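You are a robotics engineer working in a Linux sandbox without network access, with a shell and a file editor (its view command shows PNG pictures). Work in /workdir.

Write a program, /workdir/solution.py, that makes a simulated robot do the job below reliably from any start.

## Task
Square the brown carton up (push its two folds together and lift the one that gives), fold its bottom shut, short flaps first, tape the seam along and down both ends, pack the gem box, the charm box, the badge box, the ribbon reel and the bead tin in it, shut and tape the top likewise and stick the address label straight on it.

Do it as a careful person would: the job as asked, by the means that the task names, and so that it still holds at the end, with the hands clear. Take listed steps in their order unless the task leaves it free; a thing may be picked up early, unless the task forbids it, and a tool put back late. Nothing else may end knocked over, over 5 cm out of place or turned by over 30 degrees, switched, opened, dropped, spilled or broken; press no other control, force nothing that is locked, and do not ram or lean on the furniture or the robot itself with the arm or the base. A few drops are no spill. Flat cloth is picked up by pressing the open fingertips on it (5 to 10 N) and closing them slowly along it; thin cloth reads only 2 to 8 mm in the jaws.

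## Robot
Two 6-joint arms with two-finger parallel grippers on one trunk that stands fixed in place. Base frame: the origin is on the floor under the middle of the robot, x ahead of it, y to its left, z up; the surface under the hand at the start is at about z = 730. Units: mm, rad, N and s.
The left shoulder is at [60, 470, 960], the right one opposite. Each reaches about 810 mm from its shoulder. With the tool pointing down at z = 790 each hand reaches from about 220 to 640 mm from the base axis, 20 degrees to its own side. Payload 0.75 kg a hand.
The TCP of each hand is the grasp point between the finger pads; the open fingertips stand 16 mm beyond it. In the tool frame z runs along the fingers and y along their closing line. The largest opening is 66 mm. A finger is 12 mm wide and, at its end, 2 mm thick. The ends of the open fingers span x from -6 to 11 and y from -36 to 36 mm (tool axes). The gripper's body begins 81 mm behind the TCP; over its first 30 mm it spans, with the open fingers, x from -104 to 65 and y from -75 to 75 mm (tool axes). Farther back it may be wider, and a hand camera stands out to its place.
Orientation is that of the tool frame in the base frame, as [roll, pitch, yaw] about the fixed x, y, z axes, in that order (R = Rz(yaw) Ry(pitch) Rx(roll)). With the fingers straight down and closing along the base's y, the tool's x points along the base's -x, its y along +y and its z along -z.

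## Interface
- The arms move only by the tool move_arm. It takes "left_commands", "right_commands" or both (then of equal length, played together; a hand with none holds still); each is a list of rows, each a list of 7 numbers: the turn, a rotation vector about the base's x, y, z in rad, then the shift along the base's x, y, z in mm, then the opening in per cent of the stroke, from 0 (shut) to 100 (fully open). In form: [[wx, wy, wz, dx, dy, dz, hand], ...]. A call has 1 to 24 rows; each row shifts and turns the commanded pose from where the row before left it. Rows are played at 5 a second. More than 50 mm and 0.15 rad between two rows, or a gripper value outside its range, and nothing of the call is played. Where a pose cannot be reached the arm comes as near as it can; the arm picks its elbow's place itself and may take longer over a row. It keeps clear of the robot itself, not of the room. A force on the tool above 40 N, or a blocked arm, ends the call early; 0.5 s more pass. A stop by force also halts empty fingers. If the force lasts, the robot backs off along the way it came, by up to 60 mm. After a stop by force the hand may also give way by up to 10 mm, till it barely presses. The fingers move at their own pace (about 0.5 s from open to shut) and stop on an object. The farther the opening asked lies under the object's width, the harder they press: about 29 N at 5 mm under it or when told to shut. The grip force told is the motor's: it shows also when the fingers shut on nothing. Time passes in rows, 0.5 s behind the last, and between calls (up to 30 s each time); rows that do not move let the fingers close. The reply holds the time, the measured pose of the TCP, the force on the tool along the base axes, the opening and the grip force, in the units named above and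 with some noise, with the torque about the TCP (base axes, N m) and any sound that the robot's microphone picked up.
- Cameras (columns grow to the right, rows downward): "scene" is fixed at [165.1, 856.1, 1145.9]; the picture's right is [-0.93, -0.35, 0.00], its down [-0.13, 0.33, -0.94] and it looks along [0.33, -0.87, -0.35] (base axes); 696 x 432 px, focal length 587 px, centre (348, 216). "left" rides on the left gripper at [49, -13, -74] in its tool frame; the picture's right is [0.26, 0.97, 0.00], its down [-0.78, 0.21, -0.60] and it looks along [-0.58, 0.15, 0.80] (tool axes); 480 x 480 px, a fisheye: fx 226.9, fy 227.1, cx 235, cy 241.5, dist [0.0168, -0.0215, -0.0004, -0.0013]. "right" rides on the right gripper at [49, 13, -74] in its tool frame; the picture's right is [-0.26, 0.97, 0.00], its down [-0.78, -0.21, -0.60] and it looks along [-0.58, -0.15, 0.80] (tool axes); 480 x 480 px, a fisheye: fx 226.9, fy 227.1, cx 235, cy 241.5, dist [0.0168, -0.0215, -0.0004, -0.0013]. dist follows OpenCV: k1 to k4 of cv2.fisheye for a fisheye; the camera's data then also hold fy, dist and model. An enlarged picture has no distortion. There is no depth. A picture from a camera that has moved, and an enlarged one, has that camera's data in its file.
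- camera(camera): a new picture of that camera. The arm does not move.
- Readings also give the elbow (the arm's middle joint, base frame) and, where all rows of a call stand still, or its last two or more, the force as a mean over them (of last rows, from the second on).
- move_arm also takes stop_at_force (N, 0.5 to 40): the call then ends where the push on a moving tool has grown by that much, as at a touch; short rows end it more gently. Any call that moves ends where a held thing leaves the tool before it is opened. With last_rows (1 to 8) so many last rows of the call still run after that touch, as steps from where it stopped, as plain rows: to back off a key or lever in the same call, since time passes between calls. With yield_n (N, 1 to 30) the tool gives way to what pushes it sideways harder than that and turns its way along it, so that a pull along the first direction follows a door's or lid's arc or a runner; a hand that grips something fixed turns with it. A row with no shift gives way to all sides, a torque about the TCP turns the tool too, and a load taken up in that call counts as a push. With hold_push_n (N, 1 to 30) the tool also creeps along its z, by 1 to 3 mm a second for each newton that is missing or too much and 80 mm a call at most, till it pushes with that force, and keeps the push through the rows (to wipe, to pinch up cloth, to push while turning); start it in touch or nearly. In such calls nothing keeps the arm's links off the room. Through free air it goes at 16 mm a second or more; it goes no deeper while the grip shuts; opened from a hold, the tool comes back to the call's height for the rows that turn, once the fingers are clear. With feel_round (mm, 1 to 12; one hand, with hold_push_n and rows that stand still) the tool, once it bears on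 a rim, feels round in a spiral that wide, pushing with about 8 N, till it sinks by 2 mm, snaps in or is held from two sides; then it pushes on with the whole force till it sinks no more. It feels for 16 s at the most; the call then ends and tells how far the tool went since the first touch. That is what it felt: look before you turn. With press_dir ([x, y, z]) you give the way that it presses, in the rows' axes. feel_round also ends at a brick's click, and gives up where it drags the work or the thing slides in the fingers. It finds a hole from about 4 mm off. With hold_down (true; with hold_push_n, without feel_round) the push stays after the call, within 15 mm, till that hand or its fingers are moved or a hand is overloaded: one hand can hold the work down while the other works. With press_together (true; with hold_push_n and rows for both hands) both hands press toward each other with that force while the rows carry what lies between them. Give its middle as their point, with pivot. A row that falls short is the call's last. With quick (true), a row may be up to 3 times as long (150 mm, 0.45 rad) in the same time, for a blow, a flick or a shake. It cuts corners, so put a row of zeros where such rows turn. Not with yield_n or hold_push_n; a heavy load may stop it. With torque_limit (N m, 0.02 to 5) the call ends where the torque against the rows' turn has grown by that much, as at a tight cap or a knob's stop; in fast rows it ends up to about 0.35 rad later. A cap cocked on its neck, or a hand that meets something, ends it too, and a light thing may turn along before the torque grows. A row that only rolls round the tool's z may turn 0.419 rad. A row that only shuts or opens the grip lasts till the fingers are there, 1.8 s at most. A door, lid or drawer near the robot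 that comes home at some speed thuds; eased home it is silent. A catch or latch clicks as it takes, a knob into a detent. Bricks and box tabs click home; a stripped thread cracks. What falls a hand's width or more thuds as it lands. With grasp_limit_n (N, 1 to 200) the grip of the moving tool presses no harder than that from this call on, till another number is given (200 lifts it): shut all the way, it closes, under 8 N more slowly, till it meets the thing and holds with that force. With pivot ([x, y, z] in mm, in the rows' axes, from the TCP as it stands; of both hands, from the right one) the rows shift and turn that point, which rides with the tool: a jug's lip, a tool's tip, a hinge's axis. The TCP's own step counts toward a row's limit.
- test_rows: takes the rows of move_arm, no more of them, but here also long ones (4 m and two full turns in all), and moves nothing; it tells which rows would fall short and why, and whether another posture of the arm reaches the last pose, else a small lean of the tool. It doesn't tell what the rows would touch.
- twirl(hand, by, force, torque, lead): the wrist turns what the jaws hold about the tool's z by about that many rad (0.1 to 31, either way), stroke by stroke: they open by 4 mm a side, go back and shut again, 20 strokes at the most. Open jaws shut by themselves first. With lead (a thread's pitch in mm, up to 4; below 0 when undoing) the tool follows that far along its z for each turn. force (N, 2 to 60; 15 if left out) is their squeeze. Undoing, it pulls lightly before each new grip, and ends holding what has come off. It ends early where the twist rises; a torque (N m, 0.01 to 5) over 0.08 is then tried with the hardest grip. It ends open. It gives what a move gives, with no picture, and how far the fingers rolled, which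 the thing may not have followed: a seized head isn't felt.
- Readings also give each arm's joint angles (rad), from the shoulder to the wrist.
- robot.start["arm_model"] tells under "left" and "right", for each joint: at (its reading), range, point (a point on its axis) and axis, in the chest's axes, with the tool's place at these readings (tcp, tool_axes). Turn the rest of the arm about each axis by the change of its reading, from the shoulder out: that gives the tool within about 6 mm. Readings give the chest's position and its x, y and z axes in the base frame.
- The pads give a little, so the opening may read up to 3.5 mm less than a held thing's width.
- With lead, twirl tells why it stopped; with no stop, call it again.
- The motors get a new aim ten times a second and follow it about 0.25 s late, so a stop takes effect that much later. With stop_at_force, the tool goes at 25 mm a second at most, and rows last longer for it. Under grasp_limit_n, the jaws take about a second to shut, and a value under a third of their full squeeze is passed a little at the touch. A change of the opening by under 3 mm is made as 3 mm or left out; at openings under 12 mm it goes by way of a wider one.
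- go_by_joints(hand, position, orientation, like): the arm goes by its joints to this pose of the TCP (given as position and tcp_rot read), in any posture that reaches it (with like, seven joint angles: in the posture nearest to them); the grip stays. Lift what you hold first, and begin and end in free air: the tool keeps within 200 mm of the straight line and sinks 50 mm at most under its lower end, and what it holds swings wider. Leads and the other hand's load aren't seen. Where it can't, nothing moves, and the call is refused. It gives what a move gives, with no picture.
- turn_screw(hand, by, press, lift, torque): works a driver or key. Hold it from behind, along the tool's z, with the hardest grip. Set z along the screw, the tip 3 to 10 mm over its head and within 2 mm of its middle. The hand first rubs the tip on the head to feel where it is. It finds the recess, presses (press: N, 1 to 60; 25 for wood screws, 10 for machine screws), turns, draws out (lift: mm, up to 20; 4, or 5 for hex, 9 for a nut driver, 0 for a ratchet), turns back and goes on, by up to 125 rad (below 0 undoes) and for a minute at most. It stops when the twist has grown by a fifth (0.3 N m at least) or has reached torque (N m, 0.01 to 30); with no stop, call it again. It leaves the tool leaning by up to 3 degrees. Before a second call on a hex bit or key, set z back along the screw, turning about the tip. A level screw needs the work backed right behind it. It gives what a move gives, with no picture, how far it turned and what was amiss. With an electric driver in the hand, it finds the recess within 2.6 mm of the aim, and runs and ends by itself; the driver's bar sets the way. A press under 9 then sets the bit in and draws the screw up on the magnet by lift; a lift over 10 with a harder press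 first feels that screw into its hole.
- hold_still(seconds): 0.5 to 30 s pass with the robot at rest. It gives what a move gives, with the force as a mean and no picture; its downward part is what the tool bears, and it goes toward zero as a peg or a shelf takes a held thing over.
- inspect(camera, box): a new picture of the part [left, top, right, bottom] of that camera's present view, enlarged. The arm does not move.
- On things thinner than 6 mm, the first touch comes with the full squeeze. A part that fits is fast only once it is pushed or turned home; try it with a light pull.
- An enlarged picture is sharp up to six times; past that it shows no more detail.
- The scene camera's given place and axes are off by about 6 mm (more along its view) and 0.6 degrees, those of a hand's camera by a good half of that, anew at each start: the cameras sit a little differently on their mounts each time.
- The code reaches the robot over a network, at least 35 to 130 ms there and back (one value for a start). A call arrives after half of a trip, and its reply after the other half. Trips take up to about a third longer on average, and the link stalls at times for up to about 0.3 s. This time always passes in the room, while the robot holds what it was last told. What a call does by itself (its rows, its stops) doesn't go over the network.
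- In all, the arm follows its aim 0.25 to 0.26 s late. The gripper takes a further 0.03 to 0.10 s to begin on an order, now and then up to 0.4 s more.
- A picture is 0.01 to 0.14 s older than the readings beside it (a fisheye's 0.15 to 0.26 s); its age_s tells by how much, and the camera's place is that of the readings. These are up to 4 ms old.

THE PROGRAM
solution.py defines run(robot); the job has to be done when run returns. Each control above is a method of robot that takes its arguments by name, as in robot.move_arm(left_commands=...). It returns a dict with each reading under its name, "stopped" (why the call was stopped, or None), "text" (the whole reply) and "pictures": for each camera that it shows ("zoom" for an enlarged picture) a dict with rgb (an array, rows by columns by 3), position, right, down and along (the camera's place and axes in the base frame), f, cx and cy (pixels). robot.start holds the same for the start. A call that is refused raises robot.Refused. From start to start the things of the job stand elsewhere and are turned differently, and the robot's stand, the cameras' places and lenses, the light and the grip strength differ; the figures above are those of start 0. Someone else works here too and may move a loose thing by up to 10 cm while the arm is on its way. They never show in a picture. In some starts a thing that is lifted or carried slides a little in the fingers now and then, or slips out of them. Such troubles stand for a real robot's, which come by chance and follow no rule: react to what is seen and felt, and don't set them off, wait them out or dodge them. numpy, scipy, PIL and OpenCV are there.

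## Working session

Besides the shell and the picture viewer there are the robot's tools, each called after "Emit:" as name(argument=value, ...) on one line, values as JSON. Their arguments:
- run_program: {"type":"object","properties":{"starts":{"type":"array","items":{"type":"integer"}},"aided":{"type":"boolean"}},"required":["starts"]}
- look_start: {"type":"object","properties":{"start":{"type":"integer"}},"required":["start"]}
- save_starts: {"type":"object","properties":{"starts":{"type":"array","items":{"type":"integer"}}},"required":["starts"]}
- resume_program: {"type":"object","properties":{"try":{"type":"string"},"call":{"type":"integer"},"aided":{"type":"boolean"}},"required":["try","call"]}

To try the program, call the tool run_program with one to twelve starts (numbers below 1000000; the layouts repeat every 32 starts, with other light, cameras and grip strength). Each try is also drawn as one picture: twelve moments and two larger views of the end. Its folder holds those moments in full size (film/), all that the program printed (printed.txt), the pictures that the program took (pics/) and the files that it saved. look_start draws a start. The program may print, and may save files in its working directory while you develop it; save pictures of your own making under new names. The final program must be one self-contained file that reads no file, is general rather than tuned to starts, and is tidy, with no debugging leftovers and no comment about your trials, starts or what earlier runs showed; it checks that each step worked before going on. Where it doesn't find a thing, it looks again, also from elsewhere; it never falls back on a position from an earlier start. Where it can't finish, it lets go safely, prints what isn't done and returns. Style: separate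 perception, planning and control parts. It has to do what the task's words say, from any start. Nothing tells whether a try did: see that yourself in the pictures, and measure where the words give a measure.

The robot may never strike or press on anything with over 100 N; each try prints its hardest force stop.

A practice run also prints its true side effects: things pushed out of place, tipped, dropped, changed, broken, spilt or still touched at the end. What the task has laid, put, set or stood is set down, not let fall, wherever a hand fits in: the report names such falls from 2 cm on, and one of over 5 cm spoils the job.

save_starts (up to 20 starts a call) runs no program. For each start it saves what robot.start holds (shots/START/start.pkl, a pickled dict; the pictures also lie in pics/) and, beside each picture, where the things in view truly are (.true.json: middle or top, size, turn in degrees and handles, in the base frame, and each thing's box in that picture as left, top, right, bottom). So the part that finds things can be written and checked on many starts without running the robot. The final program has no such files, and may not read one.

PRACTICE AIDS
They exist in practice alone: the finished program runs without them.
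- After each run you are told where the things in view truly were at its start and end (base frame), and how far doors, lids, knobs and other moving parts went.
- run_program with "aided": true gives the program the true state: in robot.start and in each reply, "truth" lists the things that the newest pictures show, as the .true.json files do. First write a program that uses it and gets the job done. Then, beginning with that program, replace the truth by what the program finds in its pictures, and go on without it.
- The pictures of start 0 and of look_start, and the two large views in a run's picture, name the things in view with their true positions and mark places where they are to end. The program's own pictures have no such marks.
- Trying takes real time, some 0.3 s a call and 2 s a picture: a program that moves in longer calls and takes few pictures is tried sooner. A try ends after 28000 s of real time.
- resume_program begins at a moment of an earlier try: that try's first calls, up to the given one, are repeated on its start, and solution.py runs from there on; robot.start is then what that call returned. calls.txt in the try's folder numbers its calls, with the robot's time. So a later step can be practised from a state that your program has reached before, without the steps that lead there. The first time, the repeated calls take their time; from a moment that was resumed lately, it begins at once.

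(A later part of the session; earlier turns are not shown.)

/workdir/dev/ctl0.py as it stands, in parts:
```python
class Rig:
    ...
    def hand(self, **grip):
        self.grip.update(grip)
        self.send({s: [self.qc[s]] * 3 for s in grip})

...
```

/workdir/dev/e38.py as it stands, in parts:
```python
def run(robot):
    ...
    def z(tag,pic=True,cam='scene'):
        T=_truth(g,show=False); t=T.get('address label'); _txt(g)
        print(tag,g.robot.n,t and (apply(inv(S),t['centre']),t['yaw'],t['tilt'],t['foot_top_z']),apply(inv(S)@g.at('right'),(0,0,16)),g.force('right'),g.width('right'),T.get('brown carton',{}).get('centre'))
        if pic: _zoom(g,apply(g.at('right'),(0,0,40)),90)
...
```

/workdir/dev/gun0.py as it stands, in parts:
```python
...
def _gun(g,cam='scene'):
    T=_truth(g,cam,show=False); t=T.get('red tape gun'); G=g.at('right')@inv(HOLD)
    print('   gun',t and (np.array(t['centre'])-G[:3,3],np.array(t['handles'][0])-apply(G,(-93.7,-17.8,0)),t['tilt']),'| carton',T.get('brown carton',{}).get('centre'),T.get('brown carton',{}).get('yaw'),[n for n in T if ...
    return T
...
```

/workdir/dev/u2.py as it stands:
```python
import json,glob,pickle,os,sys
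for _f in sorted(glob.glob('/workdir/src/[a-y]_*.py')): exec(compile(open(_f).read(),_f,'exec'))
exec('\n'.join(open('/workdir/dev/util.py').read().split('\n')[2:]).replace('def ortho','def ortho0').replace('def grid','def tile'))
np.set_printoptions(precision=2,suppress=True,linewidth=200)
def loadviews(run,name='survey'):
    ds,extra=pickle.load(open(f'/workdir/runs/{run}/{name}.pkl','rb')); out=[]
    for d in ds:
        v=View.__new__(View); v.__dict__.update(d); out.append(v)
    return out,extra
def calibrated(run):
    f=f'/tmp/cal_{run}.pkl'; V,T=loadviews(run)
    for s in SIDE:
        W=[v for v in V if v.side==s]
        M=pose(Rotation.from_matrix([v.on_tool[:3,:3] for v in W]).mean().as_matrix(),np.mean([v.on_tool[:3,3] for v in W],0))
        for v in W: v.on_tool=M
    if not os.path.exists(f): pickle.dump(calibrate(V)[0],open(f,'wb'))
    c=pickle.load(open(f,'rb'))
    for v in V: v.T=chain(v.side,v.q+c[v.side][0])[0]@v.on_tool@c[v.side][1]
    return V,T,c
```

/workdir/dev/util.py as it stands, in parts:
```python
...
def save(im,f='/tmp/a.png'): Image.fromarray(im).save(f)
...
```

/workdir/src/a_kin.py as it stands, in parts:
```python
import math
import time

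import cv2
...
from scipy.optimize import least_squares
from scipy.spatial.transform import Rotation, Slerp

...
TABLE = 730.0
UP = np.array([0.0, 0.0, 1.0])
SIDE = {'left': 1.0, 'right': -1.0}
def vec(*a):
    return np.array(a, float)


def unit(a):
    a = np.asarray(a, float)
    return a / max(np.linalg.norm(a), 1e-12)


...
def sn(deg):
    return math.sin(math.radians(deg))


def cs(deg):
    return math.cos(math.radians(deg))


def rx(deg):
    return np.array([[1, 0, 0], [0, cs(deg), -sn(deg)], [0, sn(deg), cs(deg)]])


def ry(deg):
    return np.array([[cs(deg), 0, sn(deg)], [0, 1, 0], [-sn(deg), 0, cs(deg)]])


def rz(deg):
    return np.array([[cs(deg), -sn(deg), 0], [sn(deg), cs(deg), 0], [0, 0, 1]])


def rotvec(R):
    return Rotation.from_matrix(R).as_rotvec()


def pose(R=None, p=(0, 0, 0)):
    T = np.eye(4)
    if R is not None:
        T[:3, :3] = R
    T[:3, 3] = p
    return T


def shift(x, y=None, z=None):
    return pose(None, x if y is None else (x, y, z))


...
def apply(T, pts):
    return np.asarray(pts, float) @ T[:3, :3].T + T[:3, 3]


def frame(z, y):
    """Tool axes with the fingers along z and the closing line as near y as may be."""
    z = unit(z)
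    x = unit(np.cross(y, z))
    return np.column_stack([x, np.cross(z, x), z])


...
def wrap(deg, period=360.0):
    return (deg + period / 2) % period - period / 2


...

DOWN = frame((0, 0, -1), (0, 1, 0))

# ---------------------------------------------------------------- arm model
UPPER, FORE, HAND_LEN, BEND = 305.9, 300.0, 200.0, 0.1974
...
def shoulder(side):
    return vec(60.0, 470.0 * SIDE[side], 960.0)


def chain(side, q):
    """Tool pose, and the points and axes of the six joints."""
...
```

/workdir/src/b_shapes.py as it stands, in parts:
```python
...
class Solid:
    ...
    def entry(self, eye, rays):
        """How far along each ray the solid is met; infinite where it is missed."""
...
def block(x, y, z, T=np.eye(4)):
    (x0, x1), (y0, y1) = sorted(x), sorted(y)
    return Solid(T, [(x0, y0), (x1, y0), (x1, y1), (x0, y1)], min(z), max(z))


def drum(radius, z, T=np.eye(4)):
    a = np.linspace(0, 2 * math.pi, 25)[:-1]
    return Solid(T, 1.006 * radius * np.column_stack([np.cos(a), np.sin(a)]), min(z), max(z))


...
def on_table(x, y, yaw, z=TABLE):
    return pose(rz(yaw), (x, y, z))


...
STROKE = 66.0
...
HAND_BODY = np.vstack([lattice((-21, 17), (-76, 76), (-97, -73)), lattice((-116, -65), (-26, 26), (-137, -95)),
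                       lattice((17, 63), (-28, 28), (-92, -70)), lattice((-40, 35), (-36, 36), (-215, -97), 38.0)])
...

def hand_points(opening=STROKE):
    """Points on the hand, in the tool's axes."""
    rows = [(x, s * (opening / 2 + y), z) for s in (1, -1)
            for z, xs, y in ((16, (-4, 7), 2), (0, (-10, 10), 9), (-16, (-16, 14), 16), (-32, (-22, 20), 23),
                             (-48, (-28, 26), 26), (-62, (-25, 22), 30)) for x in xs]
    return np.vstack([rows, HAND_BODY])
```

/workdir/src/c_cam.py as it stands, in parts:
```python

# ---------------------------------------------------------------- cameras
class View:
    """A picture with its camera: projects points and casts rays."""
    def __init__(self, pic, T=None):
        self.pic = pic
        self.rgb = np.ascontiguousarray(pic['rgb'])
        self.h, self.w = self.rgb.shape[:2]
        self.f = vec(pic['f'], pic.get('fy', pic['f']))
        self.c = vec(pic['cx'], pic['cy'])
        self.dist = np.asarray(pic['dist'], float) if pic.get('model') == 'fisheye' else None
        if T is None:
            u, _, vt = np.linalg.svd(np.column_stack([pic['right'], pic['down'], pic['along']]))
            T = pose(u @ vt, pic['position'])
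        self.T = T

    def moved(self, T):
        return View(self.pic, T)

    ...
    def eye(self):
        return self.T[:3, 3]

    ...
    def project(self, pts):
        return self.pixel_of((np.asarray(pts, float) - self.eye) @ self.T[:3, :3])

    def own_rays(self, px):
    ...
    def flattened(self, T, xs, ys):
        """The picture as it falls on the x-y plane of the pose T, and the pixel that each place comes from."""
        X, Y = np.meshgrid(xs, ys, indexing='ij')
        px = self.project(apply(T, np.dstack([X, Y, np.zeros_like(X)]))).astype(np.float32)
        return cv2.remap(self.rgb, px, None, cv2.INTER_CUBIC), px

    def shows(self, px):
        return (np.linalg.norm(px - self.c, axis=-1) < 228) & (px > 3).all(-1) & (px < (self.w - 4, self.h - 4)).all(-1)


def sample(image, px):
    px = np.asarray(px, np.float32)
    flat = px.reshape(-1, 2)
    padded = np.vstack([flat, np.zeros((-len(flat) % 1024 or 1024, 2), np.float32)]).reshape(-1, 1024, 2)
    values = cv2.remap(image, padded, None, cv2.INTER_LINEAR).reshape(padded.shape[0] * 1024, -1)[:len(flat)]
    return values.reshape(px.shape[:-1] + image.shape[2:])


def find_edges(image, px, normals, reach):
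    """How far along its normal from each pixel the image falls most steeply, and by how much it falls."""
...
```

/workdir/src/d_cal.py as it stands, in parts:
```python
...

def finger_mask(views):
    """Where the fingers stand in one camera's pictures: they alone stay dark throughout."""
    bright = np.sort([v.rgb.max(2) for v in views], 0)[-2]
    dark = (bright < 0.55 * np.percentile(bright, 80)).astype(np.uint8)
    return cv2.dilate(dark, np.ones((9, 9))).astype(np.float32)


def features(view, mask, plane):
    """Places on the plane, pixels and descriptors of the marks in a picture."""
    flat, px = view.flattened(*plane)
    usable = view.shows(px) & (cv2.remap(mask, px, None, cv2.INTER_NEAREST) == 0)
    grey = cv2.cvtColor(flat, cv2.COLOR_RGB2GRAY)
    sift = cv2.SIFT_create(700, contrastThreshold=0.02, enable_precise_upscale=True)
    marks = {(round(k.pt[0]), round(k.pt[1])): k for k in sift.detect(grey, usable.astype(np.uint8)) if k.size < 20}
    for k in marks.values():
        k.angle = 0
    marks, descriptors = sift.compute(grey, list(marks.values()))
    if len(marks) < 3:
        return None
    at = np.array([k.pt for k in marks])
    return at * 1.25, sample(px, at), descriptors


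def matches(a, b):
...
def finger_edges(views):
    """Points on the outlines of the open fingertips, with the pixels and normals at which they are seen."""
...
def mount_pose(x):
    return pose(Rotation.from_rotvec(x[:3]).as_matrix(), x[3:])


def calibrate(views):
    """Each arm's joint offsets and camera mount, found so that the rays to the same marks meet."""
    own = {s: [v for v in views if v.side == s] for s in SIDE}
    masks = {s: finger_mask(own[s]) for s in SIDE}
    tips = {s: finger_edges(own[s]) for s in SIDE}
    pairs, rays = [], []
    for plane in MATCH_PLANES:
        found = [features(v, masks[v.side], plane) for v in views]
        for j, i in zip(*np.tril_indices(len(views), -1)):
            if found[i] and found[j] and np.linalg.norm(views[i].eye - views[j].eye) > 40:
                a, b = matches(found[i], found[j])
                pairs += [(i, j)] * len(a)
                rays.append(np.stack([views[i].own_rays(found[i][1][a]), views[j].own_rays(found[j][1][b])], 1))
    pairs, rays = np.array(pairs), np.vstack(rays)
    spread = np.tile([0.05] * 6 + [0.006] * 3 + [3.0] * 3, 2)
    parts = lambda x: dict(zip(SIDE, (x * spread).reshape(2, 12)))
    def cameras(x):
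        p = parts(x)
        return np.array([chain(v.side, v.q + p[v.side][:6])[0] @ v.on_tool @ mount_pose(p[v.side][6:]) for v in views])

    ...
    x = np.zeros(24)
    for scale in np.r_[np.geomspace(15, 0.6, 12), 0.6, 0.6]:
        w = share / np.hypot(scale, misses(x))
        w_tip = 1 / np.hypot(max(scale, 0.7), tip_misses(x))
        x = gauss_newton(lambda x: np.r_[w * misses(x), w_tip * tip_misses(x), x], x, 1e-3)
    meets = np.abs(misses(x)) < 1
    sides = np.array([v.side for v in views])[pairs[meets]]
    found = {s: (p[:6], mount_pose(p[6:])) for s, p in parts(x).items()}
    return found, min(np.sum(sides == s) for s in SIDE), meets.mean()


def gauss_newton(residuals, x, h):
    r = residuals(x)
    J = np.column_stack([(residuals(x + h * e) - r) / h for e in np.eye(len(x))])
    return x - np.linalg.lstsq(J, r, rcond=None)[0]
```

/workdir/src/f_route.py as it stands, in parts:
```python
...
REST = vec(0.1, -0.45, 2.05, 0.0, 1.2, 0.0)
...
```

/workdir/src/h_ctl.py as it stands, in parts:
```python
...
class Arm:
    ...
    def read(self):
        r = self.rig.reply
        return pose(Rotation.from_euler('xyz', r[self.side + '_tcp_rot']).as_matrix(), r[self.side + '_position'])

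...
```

```bash
cd /workdir/src; cat >> b_shapes.py <<'E'


BOARD = 3.5
LONG, SHORT = 110.0, 75.0
LONG_HINGE, SHORT_HINGE, LONG_FLAP, SHORT_FLAP = 46.0, 42.0, 75.0, 71.0
OPEN, SHUT = (0.0, 0.0, 0.0, 0.0), (90.0, 90.0, 90.0, 90.0)


def carton_solids(K, wall, upper=OPEN, lower=OPEN):
    """Walls and flaps. K is the middle, with x along the seam and z out of an opening; `wall` is the angle between
    the walls. The flaps' bends come in the order: end at +x, end at -x, side at +y, side at -y."""
    slant = vec(cs(wall), sn(wall), 0)
    sides = ((vec(LONG, 0, 0), wall - 180), (vec(-LONG, 0, 0), wall), (SHORT * slant, 0), (-SHORT * slant, 180))
    sizes = 2 * ((SHORT, SHORT_HINGE, SHORT_FLAP),) + 2 * ((LONG, LONG_HINGE, LONG_FLAP),)
    solids, face = [], (-BOARD / 2, BOARD / 2)
    for (middle, yaw), (half, hinge, length), *bends in zip(sides, sizes, upper, lower):
        P = K @ pose(rz(yaw), middle) @ shift(0, BOARD / 2, 0)
        solids.append(block((-half - 1, half + 1), face, (-hinge, hinge), P))
        for end, bend in zip((1, -1), bends):
            solids.append(block((2.5 - half, half - 2.5), face, (0, end * length), P @ pose(rx(end * bend), (0, 0, end * hinge))))
    return solids


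def lying(C, wall):
    """The middle of the carton that lies with its front wall at C (x toward its top end)."""
    return C @ pose(np.column_stack([(0, -1, 0), UP, (-1, 0, 0)]), (0, -SHORT * cs(wall), BOARD + SHORT * sn(wall)))


class Item:
    """A thing to pack: a box (x along its length) or, without a length, a drum."""

    def __init__(self, name, colour, width, height, length=None, disc=None):
        self.name, self.colour, self.width, self.height = name, colour, width, height
        self.length, self.disc = length or width, disc

    def body(self, T):
        if self.disc:
            return drum(self.width / 2, (0, self.height), T)
        return block((-self.length / 2, self.length / 2), (-self.width / 2, self.width / 2), (0, self.height), T)

    def parts(self, T):
        return {self.colour: [drum(self.disc, (self.height - 0.2, self.height), T) if self.disc else self.body(T)]}


ITEMS = (Item('gem box', 'purple', 50, 28, length=100), Item('charm box', 'pink', 50, 30, length=60),
         Item('badge box', 'teal', 45, 25, length=75), Item('ribbon reel', 'red', 52, 28, disc=21),
         Item('bead tin', 'yellow', 54, 26, disc=22))

GUN_HEIGHT = TABLE + 29
ROLL, ROLLER, ROLLER_RADIUS = vec(35.5, 7.5, 0), vec(141.5, -50.5, 0), 12.0


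def gun_parts(G):
    """G lies in the tape gun's middle, with x toward its head and z along the axis of its roll."""
    return {'orange': [drum(55, (-24, 24), G @ shift(ROLL))], 'red': [block((-153, -23), (-28, -7), (-14, 14), G)]}


def gun_solids(G):
    return [drum(56, (-29, 29), G @ shift(ROLL)), block((-154, 0), (-29, -6), (-15, 15), G),
            block((70, 154), (-63, -5), (-29, 29), G)]


LABEL_HALF, LABEL_HEIGHT = vec(57, 38), TABLE + 75


def label_parts(L):
    """L lies in the label's middle, with x along its length."""
    return {'white': [block(LABEL_HALF[0] * vec(-1, 1), LABEL_HALF[1] * vec(-1, 1), (-0.2, 0), L)]}


def feeder_solid(L):
    return block((-33, 86), (-60, 60), (-75, 0), L)
E
python3 - <<'E'
s=open('c_cam.py').read()
old=s[s.index("    def shows(self, px):"):s.index("def sample(image, px):")]
new='''    @functools.cached_property
    def free(self):
        """1 where the picture shows the room, 0 at its rim and on the camera's own hand."""
        mask = np.zeros((self.h, self.w), np.uint8)
        cv2.circle(mask, tuple(np.round(self.c).astype(int).tolist()), 226, 1, -1)
        mask[390:] = 0
        own = self.moved(self.on_tool)
        for finger in finger_points(self.opening):
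            px = np.vstack([own.project(finger), own.project(finger[-4:]) + (0, 200)])
            cv2.fillConvexPoly(mask, cv2.convexHull(px.astype(np.int32)), 0)
        return cv2.erode(mask, np.ones((13, 13))).astype(np.float32)

    @functools.cached_property
    def colours(self):
        """Brightness, and the colour as a complex number: its angle is the hue, its size the saturation."""
        r, g, b = cv2.split(cv2.GaussianBlur(self.rgb.astype(np.float32), (0, 0), 0.6) / self.white.astype(np.float32))
        total = r + g + b + 30
        return (r + g + b) / 3, (2 * r - g - b + 1.732j * (g - b)).astype(np.complex64) / total

    def tint(self, name):
        """How much each pixel has of a colour, from 0 to 1."""
        if name not in self.tints:
            bright, colour = self.colours
            if name == 'white':
                plain = cv2.morphologyEx(bright, cv2.MORPH_CLOSE, np.ones((5, 5)))
                tint = plain / np.percentile(plain[self.free > 0], 97) * np.clip(1.2 - 3 * np.abs(colour), 0, 1)
            else:
                hue, saturation, leeway, most = COLOURS[name]
                c = colour * np.exp(-1j * math.radians(hue)) / saturation
                astray = np.abs(c.imag) - 0.1 - sn(leeway) * c.real
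                tint = np.clip(c.real, 0, 1) * np.clip(1 - 5 * astray, 0, 1) * np.clip(4 * (most - c.real), 0, 1)
                if name == 'orange':
                    tint = np.clip(2.5 * tint - 1.5, 0, 1)
            self.tints[name] = tint.astype(np.float32)
        return self.tints[name]


'''
s=s.replace(old,new).replace("        self.T = T\n","        self.T, self.tints = T, {}\n")
s=s.replace("# ---------------------------------------------------------------- cameras\n","""# ---------------------------------------------------------------- perception: pictures
# hue and saturation beside the grey table, leeway of the hue, and the most saturation as a multiple
COLOURS = {'brown': (32, 0.28, 7, 1.8), 'orange': (30, 0.54, 8, 9), 'red': (3, 0.65, 6, 9), 'yellow': (55, 0.5, 6, 9),
           'purple': (-85, 0.3, 18, 9), 'pink': (-22, 0.2, 8, 2.5), 'teal': (176, 0.3, 18, 9)}


""").lstrip('\n')
open('c_cam.py','w').write('\n\n'+s)
s=open('b_shapes.py').read()
old=s[s.index("def hand_points("):s.index("BOARD = 3.5")]
new='''def finger_points(opening):
    """Points on each of the two fingers, in the tool's axes."""
    cuts = ((16, (-4, 7), (0, 2)), (0, (-10, 10), (1, 9)), (-16, (-16, 14), (3, 16)), (-32, (-22, 20), (4, 23)),
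            (-48, (-28, 26), (5, 26)), (-62, (-25, 22), (5, 30)))
    return [np.array([(x, s * (opening / 2 + y), z) for z, xs, ys in cuts for x in xs for y in ys]) for s in (1, -1)]


def hand_points(opening=STROKE):
    return np.vstack([*finger_points(opening), HAND_BODY])


'''
open('b_shapes.py','w').write(s.replace(old,new))
s=open('a_kin.py').read(); open('a_kin.py','w').write(s.replace("import math\nimport time\n","import functools\nimport math\n"))
s=open('d_cal.py').read()
s=s[:s.index("def finger_mask")]+s[s.index("def features("):]
s=s.replace("def features(view, mask, plane)","def features(view, plane)").replace("view.shows(px) & (cv2.remap(mask, px, None, cv2.INTER_NEAREST) == 0)","cv2.remap(view.free, px, None, cv2.INTER_NEAREST)")
s=s.replace("    masks = {s: finger_mask(own[s]) for s in SIDE}\n","").replace("features(v, masks[v.side], plane)","features(v, plane)")
s=s.replace('''    """Each arm's joint offsets and camera mount, found so that the rays to the same marks meet."""''','''    """Each arm's joint offsets and camera mount, found so that the rays to the same marks meet; also those marks,
    and how many rays of the poorer camera do meet."""''')
s=s.replace('''    return found, min(np.sum(sides == s) for s in SIDE), meets.mean()
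''','''    C = cameras(x)[pairs[meets]]
    d = np.einsum('nkij,nkj->nki', C[..., :3, :3], rays[meets])
    normal = np.cross(d[:, 0], d[:, 1])
    depth = (np.cross(C[:, 1, :3, 3] - C[:, 0, :3, 3], d[:, 1]) * normal).sum(1) / (normal ** 2).sum(1)
    return found, C[:, 0, :3, 3] + depth[:, None] * d[:, 0], min(np.sum(sides == s) for s in SIDE)
''')
s=s[:s.index("\n\ndef gauss_newton")]
open('d_cal.py','w').write(s)
E
cat >> a_kin.py <<'E'
E
python3 - <<'E'
s=open('/workdir/src/a_kin.py').read()
s=s.replace("DOWN = frame((0, 0, -1), (0, 1, 0))\n\n",'''def gauss_newton(residuals, x, h):
    r = residuals(x)
    J = np.column_stack([(residuals(x + h * e) - r) / h for e in np.eye(len(x))])
    return x - np.linalg.lstsq(J, r, rcond=None)[0]


''').replace("Rotation, Slerp","Rotation")
open('/workdir/src/a_kin.py','w').write(s)
E
cat > e_see.py <<'E'


# ---------------------------------------------------------------- perception: finding things by their outlines
def table_white(views):
    """The colour of the grey table in one camera, as a gain for each channel."""
    seen = []
    for v in views:
        flat, px = v.flattened(shift(0, 0, TABLE), np.arange(360, 620, 8.0), np.arange(-400, 420, 8.0))
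        seen.append(flat[sample(v.free, px) > 0.5].astype(float))
    rgb = np.vstack(seen)
    rgb = rgb[(rgb.min(1) > 60) & (rgb.max(1) < 240)]
    rgb /= rgb.mean(1, keepdims=True)
    white = np.ones(3)
    for leeway in (0.2, 0.12, 0.07, 0.04):
        white = np.median(rgb[np.abs(rgb - white).max(1) < leeway], 0)
    return white


def mosaic(views, image, z, xs, ys):
    """What the views show of a level plane, each place mostly from the cameras right above it."""
    X, Y = np.meshgrid(xs, ys, indexing='ij')
    pts = np.dstack([X, Y, np.full_like(X, z)])
    total, weight = np.zeros(X.shape), np.full(X.shape, 1e-9)
    for v in views:
        px = v.project(pts)
        w = sample(v.free, px) * ((v.eye[2] - z) / np.linalg.norm(pts - v.eye, axis=2)) ** 8
        total += w * sample(image(v), px)
        weight += w
    return total / weight


def table_edge(views):
    """The x at which the grey top begins."""
    xs = np.arange(205, 460, 2.0)
    grey = lambda v: ((np.abs(v.colours[1]) < 0.1) & (v.colours[0] > 60)).astype(np.float32)
    share = mosaic(views, grey, TABLE, xs, np.arange(-400, 420, 6.0)).mean(1)
    return xs[ndimage.gaussian_filter1d(share, 2, order=1).argmax()]


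def board_solid(marks):
    """The leaning instruction board, from the marks that were seen on it."""
    marks = marks[(marks[:, 0] > 560) & (marks[:, 0] < 950) & (np.abs(marks[:, 2] - TABLE - 160) < 75)]
    if len(marks) < 30:
        return block((0, 300), (-500, 500), (-50, 400), pose(ry(30), (600, 0, TABLE)))
    foot = np.median(marks[:, 0] - math.tan(math.radians(30)) * (marks[:, 2] - TABLE))
    y0, y1 = np.percentile(marks[:, 1], (3, 97))
    return block((-3, 300), (y0 - 60, y1 + 60), (-50, 400), pose(ry(30), (foot, 0, TABLE)))


def outline(view, solids, step):
    """Where a body stands out from what is behind it: for each such point of an edge its solid's number,
    its place in that solid's axes, and the outward normal in the picture."""
    edges = [s.edges(step) for s in solids]
    k = np.repeat(np.arange(len(solids)), [len(p) for p, _ in edges])
    own = np.vstack([p for p, _ in edges])
    pts = np.vstack([apply(s.T, p) for s, (p, _) in zip(solids, edges)])
    rays = pts - view.eye
    aside = np.cross(rays, np.vstack([d @ s.T[:3, :3].T for s, (_, d) in zip(solids, edges)]))
    aside *= (np.linalg.norm(rays, axis=1) / view.f[0] / (np.linalg.norm(aside, axis=1) + 1e-9))[:, None]
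    tests = rays + vec(-0.3, 0.3, -3, 3)[:, None, None] * aside
    hit = np.isfinite(np.min([s.entry(view.eye, tests) for s in solids], 0))
    out = np.where(hit[0], 1, -1)
    px = view.project(pts)
    keep = (hit[0] != hit[1]) & ~np.where(hit[0], hit[3], hit[2]) & (sample(view.free, px) > 0.5)
    normals = view.project(pts + out[:, None] * aside) - px
    return k[keep], own[keep], (normals / (np.linalg.norm(normals, axis=1, keepdims=True) + 1e-9))[keep]


def placed(solids, k, own):
    T = np.array([s.T for s in solids])[k]
    return np.einsum('nij,nj->ni', T[:, :3, :3], own) + T[:, :3, 3]


class Match:
    """A model laid on pictures: its figures, and the number and share of its outline points that lie on edges."""

    def __init__(self, x, hits, share):
        self.x, self.hits, self.share = x, hits, share


def fit(views, model, x, spread, step=8.0, reaches=(9, 5, 3, 2)):
    """Draw a model onto the edges in some views. model(x) gives solids for each colour; `spread` tells how far
    each figure may be off."""
    x0, spread = np.r_[x, 0.0], np.r_[spread, 0.7]
    x, hits, points = x0, 0, 0
    for reach in reaches:
        found, parts = [], model(x[:-1])
        for v in views:
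            for colour, solids in parts.items():
                k, own, n = outline(v, solids, step)
                if len(k):
                    px = v.project(placed(solids, k, own))
                    off, fall = find_edges(v.tint(colour), px, n, reach)
                    found.append((v, colour, k, own, n, px + off[:, None] * n, fall))
        if not found:
            return Match(x[:-1], 0, 0.0)
        sure = np.clip((np.concatenate([f[-1] for f in found]) - 0.12) / 0.2, 0, 1)

        def misses(x):
            parts = model(x[:-1])
            return x[-1] + np.concatenate([((v.project(placed(parts[colour], k, own)) - seen) * n).sum(1)
                                           for v, colour, k, own, n, seen, _ in found])

        for scale in (reach / 2, reach / 3):
            w = 0.5 * sure / np.hypot(scale, misses(x))
            x = gauss_newton(lambda x: np.r_[w * misses(x), (x - x0) / spread], x, 0.02)
        hits, points = np.sum((np.abs(misses(x)) < 1.5) & (sure > 0.4)), len(sure)
    return Match(x[:-1], hits, hits / points)


def search(views, model, x, span, turns, pitch=7.0):
    """The likeliest few starts for a fit, with a model's first figures (x, y, yaw) varied."""
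    moves = np.arange(-(span // pitch), span // pitch + 1) * pitch
    moves = np.stack(np.meshgrid(moves, moves, [0.0], indexing='ij'), -1)[:, :, 0]
    scores = np.zeros((len(turns), *moves.shape[:2]))
    for v in views:
        blur = max(1.0, 0.6 * pitch * v.f[0] / np.linalg.norm(v.eye - (x[0], x[1], TABLE + 50)))
        soft = {colour: cv2.GaussianBlur(v.tint(colour), (0, 0), blur) for colour in model(x)}
        for i, turn in enumerate(turns):
            for colour, solids in model(np.r_[x[:2], x[2] + turn, x[3:]]).items():
                k, own, n = outline(v, solids, 2.5 * pitch)
                if len(k):
                    px = v.project(placed(solids, k, own) + moves[:, :, None])
                    fall = sample(soft[colour], px - blur * n) - sample(soft[colour], px + blur * n)
                    scores[i] += (fall * sample(v.free, px)).sum(-1)
    peaks = np.argwhere(scores == ndimage.maximum_filter(scores, (3, 5, 5), mode='nearest'))
    peaks = sorted(peaks, key=lambda p: -scores[tuple(p)])[:3]
    return [np.r_[x[:2] + moves[a, b, :2], x[2] + turns[i], x[3:]] for i, a, b in peaks]


def locate(views, model, x, spread, span, turns, step=8.0, pitch=7.0):
    """Search for a model round a guess, and fit it."""
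    starts = search(views, model, np.asarray(x, float), span, turns, pitch)
    return max((fit(views, model, s, spread, step) for s in starts), key=lambda m: m.hits * m.share)


def best_views(views, point, count):
    """Those views that have a point well in sight, near and from above."""
    def merit(v):
        ring = v.project(np.asarray(point) + [(40 * cs(a), 40 * sn(a), 0) for a in range(0, 360, 45)])
        way = v.eye - point
        return sample(v.free, ring).mean() * way[2] / (way @ way)
    return sorted(views, key=merit, reverse=True)[:count]


def blobs(views, colour, z, size, xs, ys):
    """The places with the most of a colour within a size, the best first."""
    amount = ndimage.gaussian_filter(mosaic(views, lambda v: v.tint(colour), z, xs, ys), 0.4 * size / (xs[1] - xs[0]), mode='constant')
    peaks = np.argwhere((amount == ndimage.maximum_filter(amount, 9)) & (amount > max(0.01, 0.3 * amount.max())))
    return [vec(xs[i], ys[j], z) for i, j in sorted(peaks, key=lambda p: -amount[tuple(p)])[:3]]
E
cd ../dev; python3 - <<'E'
s=open('u2.py').read()
s=s.replace("import json,","import time,json,").replace("out.append(v)\n","v.tints={}; out.append(v)\n").replace("calibrate(V)[0],open","calibrate(V),open").replace("c=pickle.load(open(f,'rb'))\n","c,marks,n=pickle.load(open(f,'rb')); T['marks']=marks\n")
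s=s.replace("    return V,T,c\n","""    for s in SIDE:
        W=[v for v in V if v.side==s]; w=table_white(W)
        for v in W: v.white=w
    return V,T,c
def overlay(v,parts,crop=None,s=3,step=4,base=None):
    im=cv2.resize(v.rgb if base is None else np.dstack([(np.clip(v.tint(base),0,1)*255).astype(np.uint8)]*3),None,fx=s,fy=s,interpolation=cv2.INTER_CUBIC); A=[]
    for col,so in parts.items():
        k,own,n=outline(v,so,step)
        if not len(k): continue
        px=(v.project(placed(so,k,own))+0.5)*s-0.5; A.append(px)
        for p in px: cv2.circle(im,tuple(np.round(p).astype(int).tolist()),1,(0,255,0),-1)
    if crop and A:
        A=np.vstack(A); c=((A.min(0)+A.max(0))/2).astype(int); c=np.clip(c,crop//2,480*s-crop//2); im=im[c[1]-crop//2:c[1]+crop//2,c[0]-crop//2:c[0]+crop//2]
    return im
""")
open('u2.py','w').write(s)
E
rm /tmp/cal_*; cat > d3.py <<'E'
exec(open('u2.py').read())
ims=[]
for run in sys.argv[1:]:
    V,T,c=calibrated(run); t0=time.time(); E=table_edge(V); b=board_solid(T['marks']); print(run,'E',E,T['red tape gun']['centre'][0]-201,'board',b.T[0,3]-E,b.outline[[0,2],1]-T['red tape gun']['centre'][1])
    def rep(n,m,off=0,per=360):
        t=T[n]; print('  %-14s'%n,m.x[:2]-t['centre'][:2],'%.1f'%wrap(m.x[2]-t['yaw']-off,per),m.x[3:],m.hits,'%.2f'%m.share,'%.1fs'%(time.time()-t0))
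    p=blobs(V,'brown',738,240,np.arange(E+4,E+385,6),np.arange(-400,400,6.0))[0]
    model=lambda x:{'brown':carton_solids(lying(on_table(*x[:3],TABLE+x[3]),2),2)}
    W=best_views(V,p,4); m=locate(W,model,(p[0],p[1]+75,0,0),(20,20,10,5),60,np.arange(-40,41,5.0),12,10); rep('brown carton',m,90)
    ims.append(overlay(W[0],model(m.x),s=1)[:300,90:390])
    for it in ITEMS:
        model=lambda x:it.parts(on_table(*x[:3],TABLE+x[3])); R=[]
        for p in blobs(V,it.colour,TABLE+it.height,it.width,np.arange(E,E+480,4),np.arange(40,700,4.0)):
            W=best_views(V,p,4); R.append((locate(W,model,(*p[:2],0,0),(10,10,15,5),25,[0] if it.disc else np.arange(0,180,15.0),4,5),W))
        m,W=max(R,key=lambda r:r[0].hits*r[0].share); rep(it.name,m,0,180); ims.append(overlay(W[0],model(m.x),300,step=2))
    p=blobs(V,'orange',783,100,np.arange(E,E+385,5),np.arange(-600,0,5.0))[0]
    model=lambda x:gun_parts(on_table(*x[:3],GUN_HEIGHT+x[3])); W=best_views(V,p-(60,0,0),4)
    m=locate(W,model,(p[0]-35,p[1]-7,0,0),(10,10,10,5),42,np.arange(-40,41,5.0),6); rep('red tape gun',m); ims.append(overlay(W[0],model(m.x),300,s=1))
    model=lambda x:label_parts(on_table(*x[:3],LABEL_HEIGHT+x[3])); p=vec(E+200,m.x[1]-160,805); W=best_views(V,p,4)
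    m=locate(W,model,(*p[:2],0,0),(10,10,10,5),150,np.arange(-45,46,7.5),5); rep('address label',m,90,180); ims.append(overlay(W[0],model(m.x),300,s=2))
save(tile(ims,4))
E
python3 d3.py 069_start20 069_start15; cp /tmp/a.png /tmp/b.png; python3 d3.py 069_start10 069_start3
```

```text
069_start20 E 349.0 348.0 board 381.56138128195175 [103.96 533.58]
  brown carton   [6.93 3.2 ] -0.3 [-0.28] 420 0.84 1.2s
  gem box        [6.22 3.23] 0.2 [3.49] 321 0.91 1.5s
  charm box      [7.18 1.97] 0.5 [0.58] 155 0.52 1.8s
  badge box      [4.79 2.39] 0.1 [5.17] 224 0.79 2.0s
  ribbon reel    [4.81 3.6 ] -37.2 [3.18] 354 0.96 2.4s
  bead tin       [5.56 2.7 ] 40.6 [3.9] 276 0.78 2.7s
  red tape gun   [11.94  3.67] 0.4 [0.97] 329 0.62 3.1s
  address label  [8.43 2.11] 0.1 [6.2] 591 0.95 3.5s
069_start15 E 249.0 248.0 board 387.3635502601735 [ 83.84 534.29]
  brown carton   [8.32 1.37] -0.1 [-0.25] 297 0.89 0.9s
  gem box        [8.2  0.83] -0.2 [3.36] 322 0.95 1.1s
  charm box      [8.7  1.73] -0.8 [3.48] 228 0.89 1.3s
  badge box      [9.48 1.25] -1.0 [2.9] 221 0.79 1.5s
  ribbon reel    [9.05 0.54] -83.9 [-0.76] 338 1.00 1.7s
  bead tin       [9.15 1.3 ] 29.6 [-1.17] 300 0.78 2.0s
  red tape gun   [9.22 2.05] -0.1 [-3.89] 275 0.53 2.3s
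  address label  [ 7.75 -1.75] -0.3 [-5.1] 250 0.50 2.6s
069_start10 E 249.0 248.0 board 389.6173084546713 [ 63.17 520.59]
  brown carton   [8.73 0.9 ] -0.5 [-3.35] 327 0.96 1.1s
  gem box        [9.51 3.08] 0.0 [-2.78] 200 0.72 1.4s
  charm box      [9.74 2.89] 1.3 [-3.18] 183 0.70 1.6s
  badge box      [8.67 3.35] 0.4 [-4.15] 308 0.96 1.9s
  ribbon reel    [9.62 1.09] 81.1 [-3.87] 285 0.89 2.2s
  bead tin       [10.44  2.82] 11.3 [-4.31] 259 0.69 2.6s
  red tape gun   [11.01  1.76] 0.3 [-3.45] 302 0.58 2.9s
  address label  [8.1  0.94] 0.0 [-2.23] 577 0.95 3.4s
069_start3 E 241.0 248.0 board 372.6247984998522 [109.34 584.78]
  brown carton   [ 1.71 -0.16] 0.7 [-3.01] 213 0.99 0.8s
  gem box        [0.31 2.64] 0.8 [-2.26] 324 0.86 1.1s
  charm box      [1.23 2.43] 0.2 [-1.] 236 0.92 1.3s
  badge box      [-0.16  1.37] 0.2 [0.2] 247 0.88 1.5s
  ribbon reel    [0.38 1.79] -16.8 [-1.41] 384 1.00 1.8s
  bead tin       [0.86 0.9 ] -87.3 [-1.31] 306 0.80 2.1s
  red tape gun   [5.01 2.59] 0.1 [-1.96] 267 0.48 2.5s
  address label  [3.75 1.07] -0.2 [-2.24] 389 0.83 2.9s
```

View /tmp/b.png

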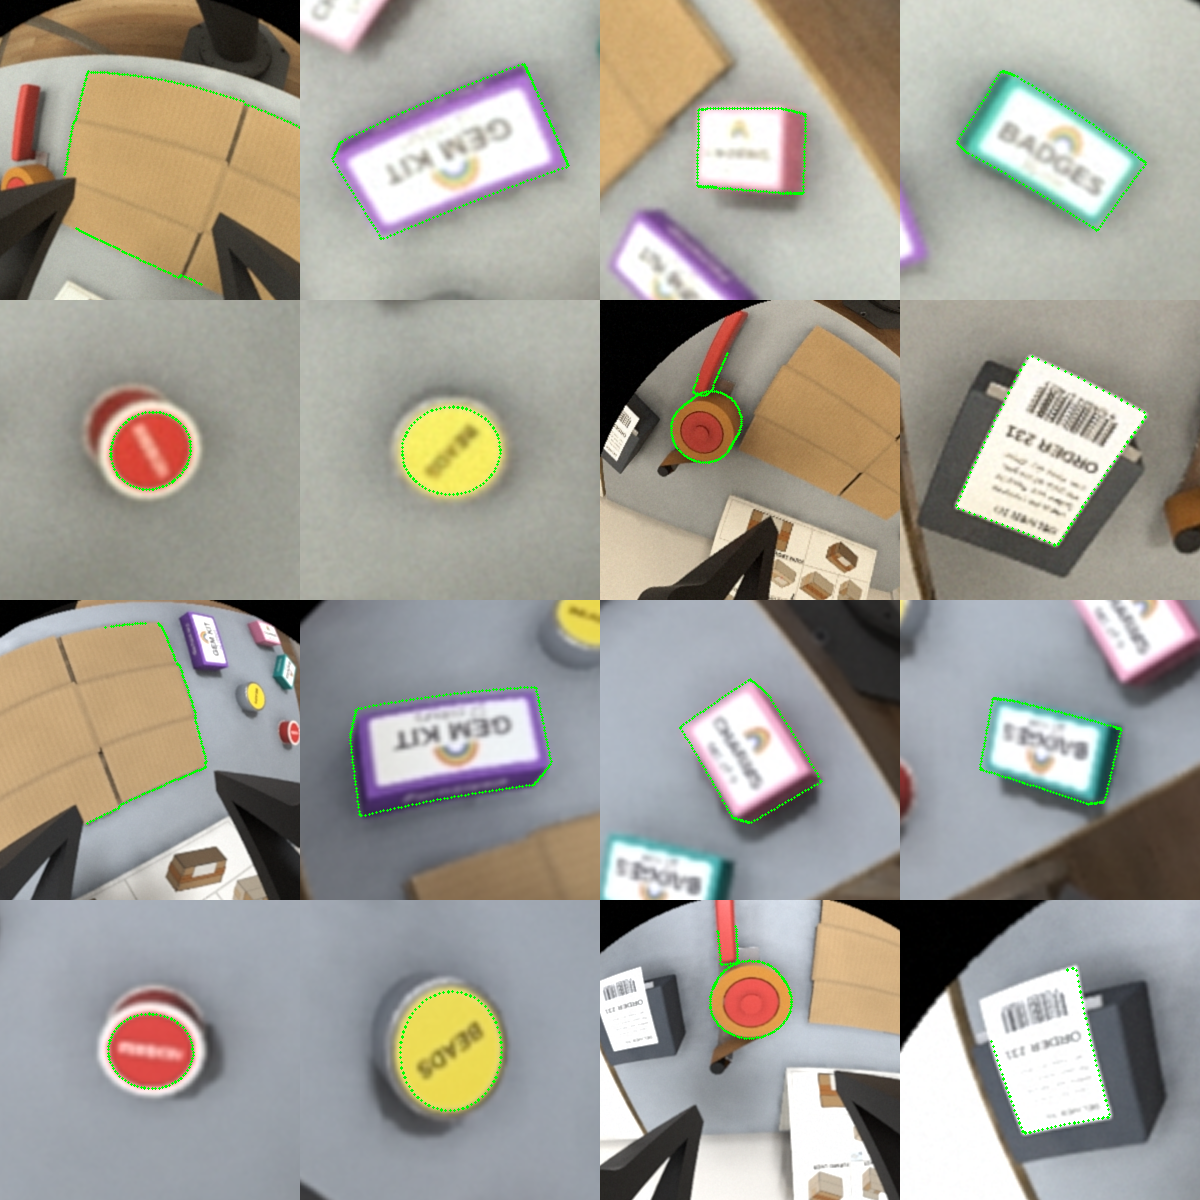

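```bash
cd /workdir/dev; cat > d4.py <<'E'
exec(open('u2.py').read())
def gtorque(s,q):
    T,pts,ax=chain(s,q)
    masses=[(0.8,(pts[1]+pts[2])/2+0.25*(pts[2]-pts[1]),2),(0.75,pts[2]+0.55*(pts[3]-pts[2]),3),(0.9,apply(T,(-15,0,-130)),6)]
    tau=np.zeros(6)
    for m,c,n in masses:
        for j in range(n): tau[j]+=ax[j]@np.cross((c-pts[j])/1000,vec(0,0,-9.81*m))
    return tau
def data(run):
    f=f'/tmp/pairs_{run}.pkl'; V,T,c=calibrated(run)
    if not os.path.exists(f):
        pairs,px=[],[]
        for plane in MATCH_PLANES:
            found=[features(v,plane) for v in V]
            for j,i in zip(*np.tril_indices(len(V),-1)):
                if found[i] and found[j] and np.linalg.norm(V[i].eye-V[j].eye)>40:
                    a,b=matches(found[i],found[j]); pairs+=[(i,j)]*len(a); px.append(np.stack([found[i][1][a],found[j][1][b]],1))
        pickle.dump((np.array(pairs),np.vstack(px)),open(f,'wb'))
    return V,T,c,*pickle.load(open(f,'rb'))
GROUPS={'off':[0.05]*6,'mount':[0.006]*3+[3,3,5],'sag':[0.01]*5,'play':[0.005]*5,'base':[5]*3,'tilt':[0.01]*2,'len':[3]*3,'lens':[0.01,1.5,1.5,0.01],'dir':[0.003]*6,'gain':[0.01]*6}
def solve(run,use,verbose=True):
    V,T,c,pairs,px=data(run); own={s:[v for v in V if v.side==s] for s in SIDE}; tips={s:finger_edges(own[s]) for s in SIDE}
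    for s in SIDE:
        prev=REST
        for v in own[s]: v.tau=gtorque(s,v.q); v.dir=np.sign(v.q-prev); prev=v.q
    spread=np.tile(np.concatenate([GROUPS[u] for u in use]),2); cut=np.cumsum([len(GROUPS[u]) for u in use])[:-1]
    def parts(x): return {s:{**{k:np.zeros(len(g)) for k,g in GROUPS.items()},**dict(zip(use,np.split(p,cut)))} for s,p in zip(SIDE,(x*spread).reshape(2,-1))}
    def tool(v,p):
        q=v.q+p['off']+np.r_[0,p['sag']]*v.tau+np.r_[0,p['play']]*np.tanh(v.tau/0.1)+p['dir']*v.dir+p['gain']*(v.q-REST); A,pts,ax=chain(v.side,q)
        A[:3,3]+=p['len'][0]*unit(pts[2]-pts[1])+p['len'][1]*unit(pts[3]-pts[2])+p['len'][2]*A[:3,2]
        sh=shoulder(v.side); return shift(sh+p['base'])@pose(Rotation.from_rotvec([*p['tilt'],0]).as_matrix())@shift(-sh)@A
    def lens(s,p):
        w=own[s][0].moved(own[s][0].on_tool@mount_pose(p['mount'])); w.f=w.f*(1+p['lens'][0]); w.c=w.c+p['lens'][1:3]; w.dist=w.dist+[p['lens'][3],0,0,0]; return w
    left=np.array([v.side=='left' for v in V])[pairs]; R0=V[0].own_rays(px)
    def cams(x): p=parts(x); return np.array([tool(v,p[v.side])@v.on_tool@mount_pose(p[v.side]['mount']) for v in V])
    def misses(x):
        p=parts(x); C=cams(x)[pairs]; rays=np.where(left[...,None],lens('left',p['left']).own_rays(px),lens('right',p['right']).own_rays(px)) if 'lens' in use else R0
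        d=np.einsum('nkij,nkj->nki',C[...,:3,:3],rays); a=np.cross((C[:,1,:3,3]-C[:,0,:3,3])[:,None],d)
        return 227*(a[:,0]*d[:,1]).sum(1)/np.sqrt((a**2).sum((1,2)))
    def tipm(x): return np.concatenate([((lens(s,p).project(tips[s][0])-tips[s][1])*tips[s][2]).sum(1) for s,p in parts(x).items()])
    cr=np.unique(pairs,axis=0,return_inverse=True,return_counts=True); share=1/np.sqrt(1+cr[2][cr[1].ravel()]/6)
    x=np.zeros(len(spread)).reshape(2,-1)
    for i,s in enumerate(SIDE): x[i,:12]=np.r_[c[s][0],rotvec(c[s][1][:3,:3]),c[s][1][:3,3]]/spread[:12]
    x=x.ravel()
    for scale in (2,1,.5,.4,.4):
        w=share/np.hypot(scale,misses(x)); wt=1/np.hypot(0.7,tipm(x)); x=gauss_newton(lambda x:np.r_[w*misses(x),wt*tipm(x),x],x,1e-3)
    for v,C in zip(V,cams(x)): v.T=C
    err=[]
    for it in (ITEMS[0],ITEMS[3]):
        t=T[it.name]; m=fit(best_views(V,vec(*t['centre']),6),lambda x:it.parts(on_table(*x[:3],TABLE+x[3])),(*t['centre'][:2],t['yaw'],0),(20,20,10,20),4,(14,9,5,3,2)); err.append(m.x[[0,1,3]]-(*t['centre'][:2],0))
    t=T['address label']; m=fit(best_views(V,vec(*t['centre']),6),lambda x:label_parts(on_table(*x[:3],805+x[3])),(*t['centre'][:2],t['yaw']+90,0),(20,20,10,20),4,(14,9,5,3,2)); err.append(m.x[[0,1,3]]-(*t['centre'][:2],0))
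    print(run[4:],'+'.join(use[2:]).ljust(18),'med %.3f tip %.2f'%(np.median(abs(misses(x))),np.median(abs(tipm(x)))),*np.round(err,1))
    if verbose:
        p=parts(x)
        for u in use[2:]: print('        ',u,*[p[s][u]/GROUPS[u]*(np.array(GROUPS[u])*np.where(np.array(GROUPS[u])<0.1,1000,1)) for s in SIDE])
if __name__=='__main__':
  for run in ('069_start20','069_start10'):
    for extra in ([],['sag'],['play'],['base','tilt'],['len'],['lens'],['dir'],['gain']): solve(run,['off','mount']+extra)
E
python3 d4.py
```

```text
start20                    med 0.222 tip 0.25 [6.7 3.4 3.3] [4.6 3.6 3.8] [8.5 2.1 5.4]
start20 sag                med 0.201 tip 0.19 [5.6 4.2 4.2] [3.6 4.5 4.4] [9.1 2.9 6.2]
         sag [0.25 0.57 2.6  0.94 2.11] [-0.01  1.23 -3.34 -5.22 -0.98]
start20 play               med 0.203 tip 0.22 [6.2 3.7 3.7] [4.  3.9 4.3] [8.6 2.3 6. ]
         play [ 0.3  -0.02  0.97  0.22  0.52] [-0.61 -0.12 -1.29 -1.2  -0.52]
start20 base+tilt          med 0.206 tip 0.16 [6.4 3.4 3.4] [4.4 3.7 3.7] [8.8 2.2 5.6]
         base [0.03 0.28 0.13] [-0.03 -0.28 -0.13]
         tilt [-1.78  2.64] [ 1.3  -2.64]
start20 len                med 0.222 tip 0.17 [5.9 3.8 3.6] [3.7 3.9 4.2] [8.6 2.5 5.5]
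         len [-0.62 -0.74 -0.14] [ 0.42 -0.35 -0.98]
start20 lens               med 0.208 tip 0.21 [8.8 3.8 1.6] [6.6 4.5 3.6] [9.8 1.7 6.7]
         lens [-0.29  0.43  0.74  0.58] [-4.15  0.26  0.61 -1.36]
start20 dir                med 0.200 tip 0.16 [6.1 3.6 3.5] [4.  4.  3.7] [8.8 2.3 5.3]
         dir [ 0.16  0.2   0.08 -0.94  0.32 -0.03] [-0.02  0.66  0.53  0.52  0.14 -0.84]
start20 gain               med 0.201 tip 0.16 [5.6 5.2 4.4] [3.6 5.7 4.5] [10.1  3.6  5.2]
         gain [ 1.53  1.4  -0.27 -1.42 -0.29  0.19] [-0.45  2.56  3.72  2.17  0.73 -0.46]
start10                    med 0.291 tip 0.24 [ 9.7  2.9 -2.8] [ 9.9  1.1 -3.8] [ 8.2  0.9 -2.4]
start10 sag                med 0.264 tip 0.16 [ 7.7  3.3 -2.3] [ 8.4  1.8 -3.5] [ 8.8  2.1 -2.2]
         sag [ 0.59 -0.46  2.16 -0.97 -4.  ] [-0.11  1.46 -2.06 -3.18  0.96]
start10 play               med 0.275 tip 0.16 [ 8.7  3.1 -3.2] [ 9.2  1.2 -4.3] [ 8.1  1.4 -2.6]
         play [ 1.32  0.03  0.95 -0.39 -1.4 ] [-0.01  0.02 -0.33 -0.05  0.09]
start10 base+tilt          med 0.288 tip 0.18 [ 8.9  3.4 -3.7] [ 9.5  1.2 -5. ] [ 8.7  1.4 -2.2]
         base [-0.41  0.28  0.28] [ 0.41 -0.28 -0.28]
         tilt [-0.46  2.31] [-0.58 -2.31]
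start10 len                med 0.280 tip 0.19 [ 8.4  3.9 -2.6] [ 8.6  1.9 -3.2] [ 8.1  2.3 -2.2]
         len [-1.86 -0.21 -1.08] [ 0.88 -0.15 -0.1 ]
start10 lens               med 0.280 tip 0.21 [10.4  3.8 -4.1] [ 7.7 -0.2 -1.5] [ 9.4  2.2 -1.4]
         lens [-3.22 -0.2   0.61  2.77] [-0.92  1.12  0.66 -2.92]
start10 dir                med 0.264 tip 0.16 [ 8.2  2.5 -4.4] [ 8.4  0.4 -4.7] [ 8.1  1.4 -3.6]
         dir [-0.03  0.7   0.92 -1.77  0.55 -1.17] [ 0.54 -0.08  0.05 -0.09  0.1  -0.86]
start10 gain               med 0.262 tip 0.16 [ 7.7  2.7 -1.9] [ 8.2  1.1 -3. ] [ 8.5  2.5 -2.6]
         gain [-1.99  0.45 -2.62 -1.26 -0.26 -1.27] [-0.18 -0.89  0.12  0.81  0.07 -0.37]
```

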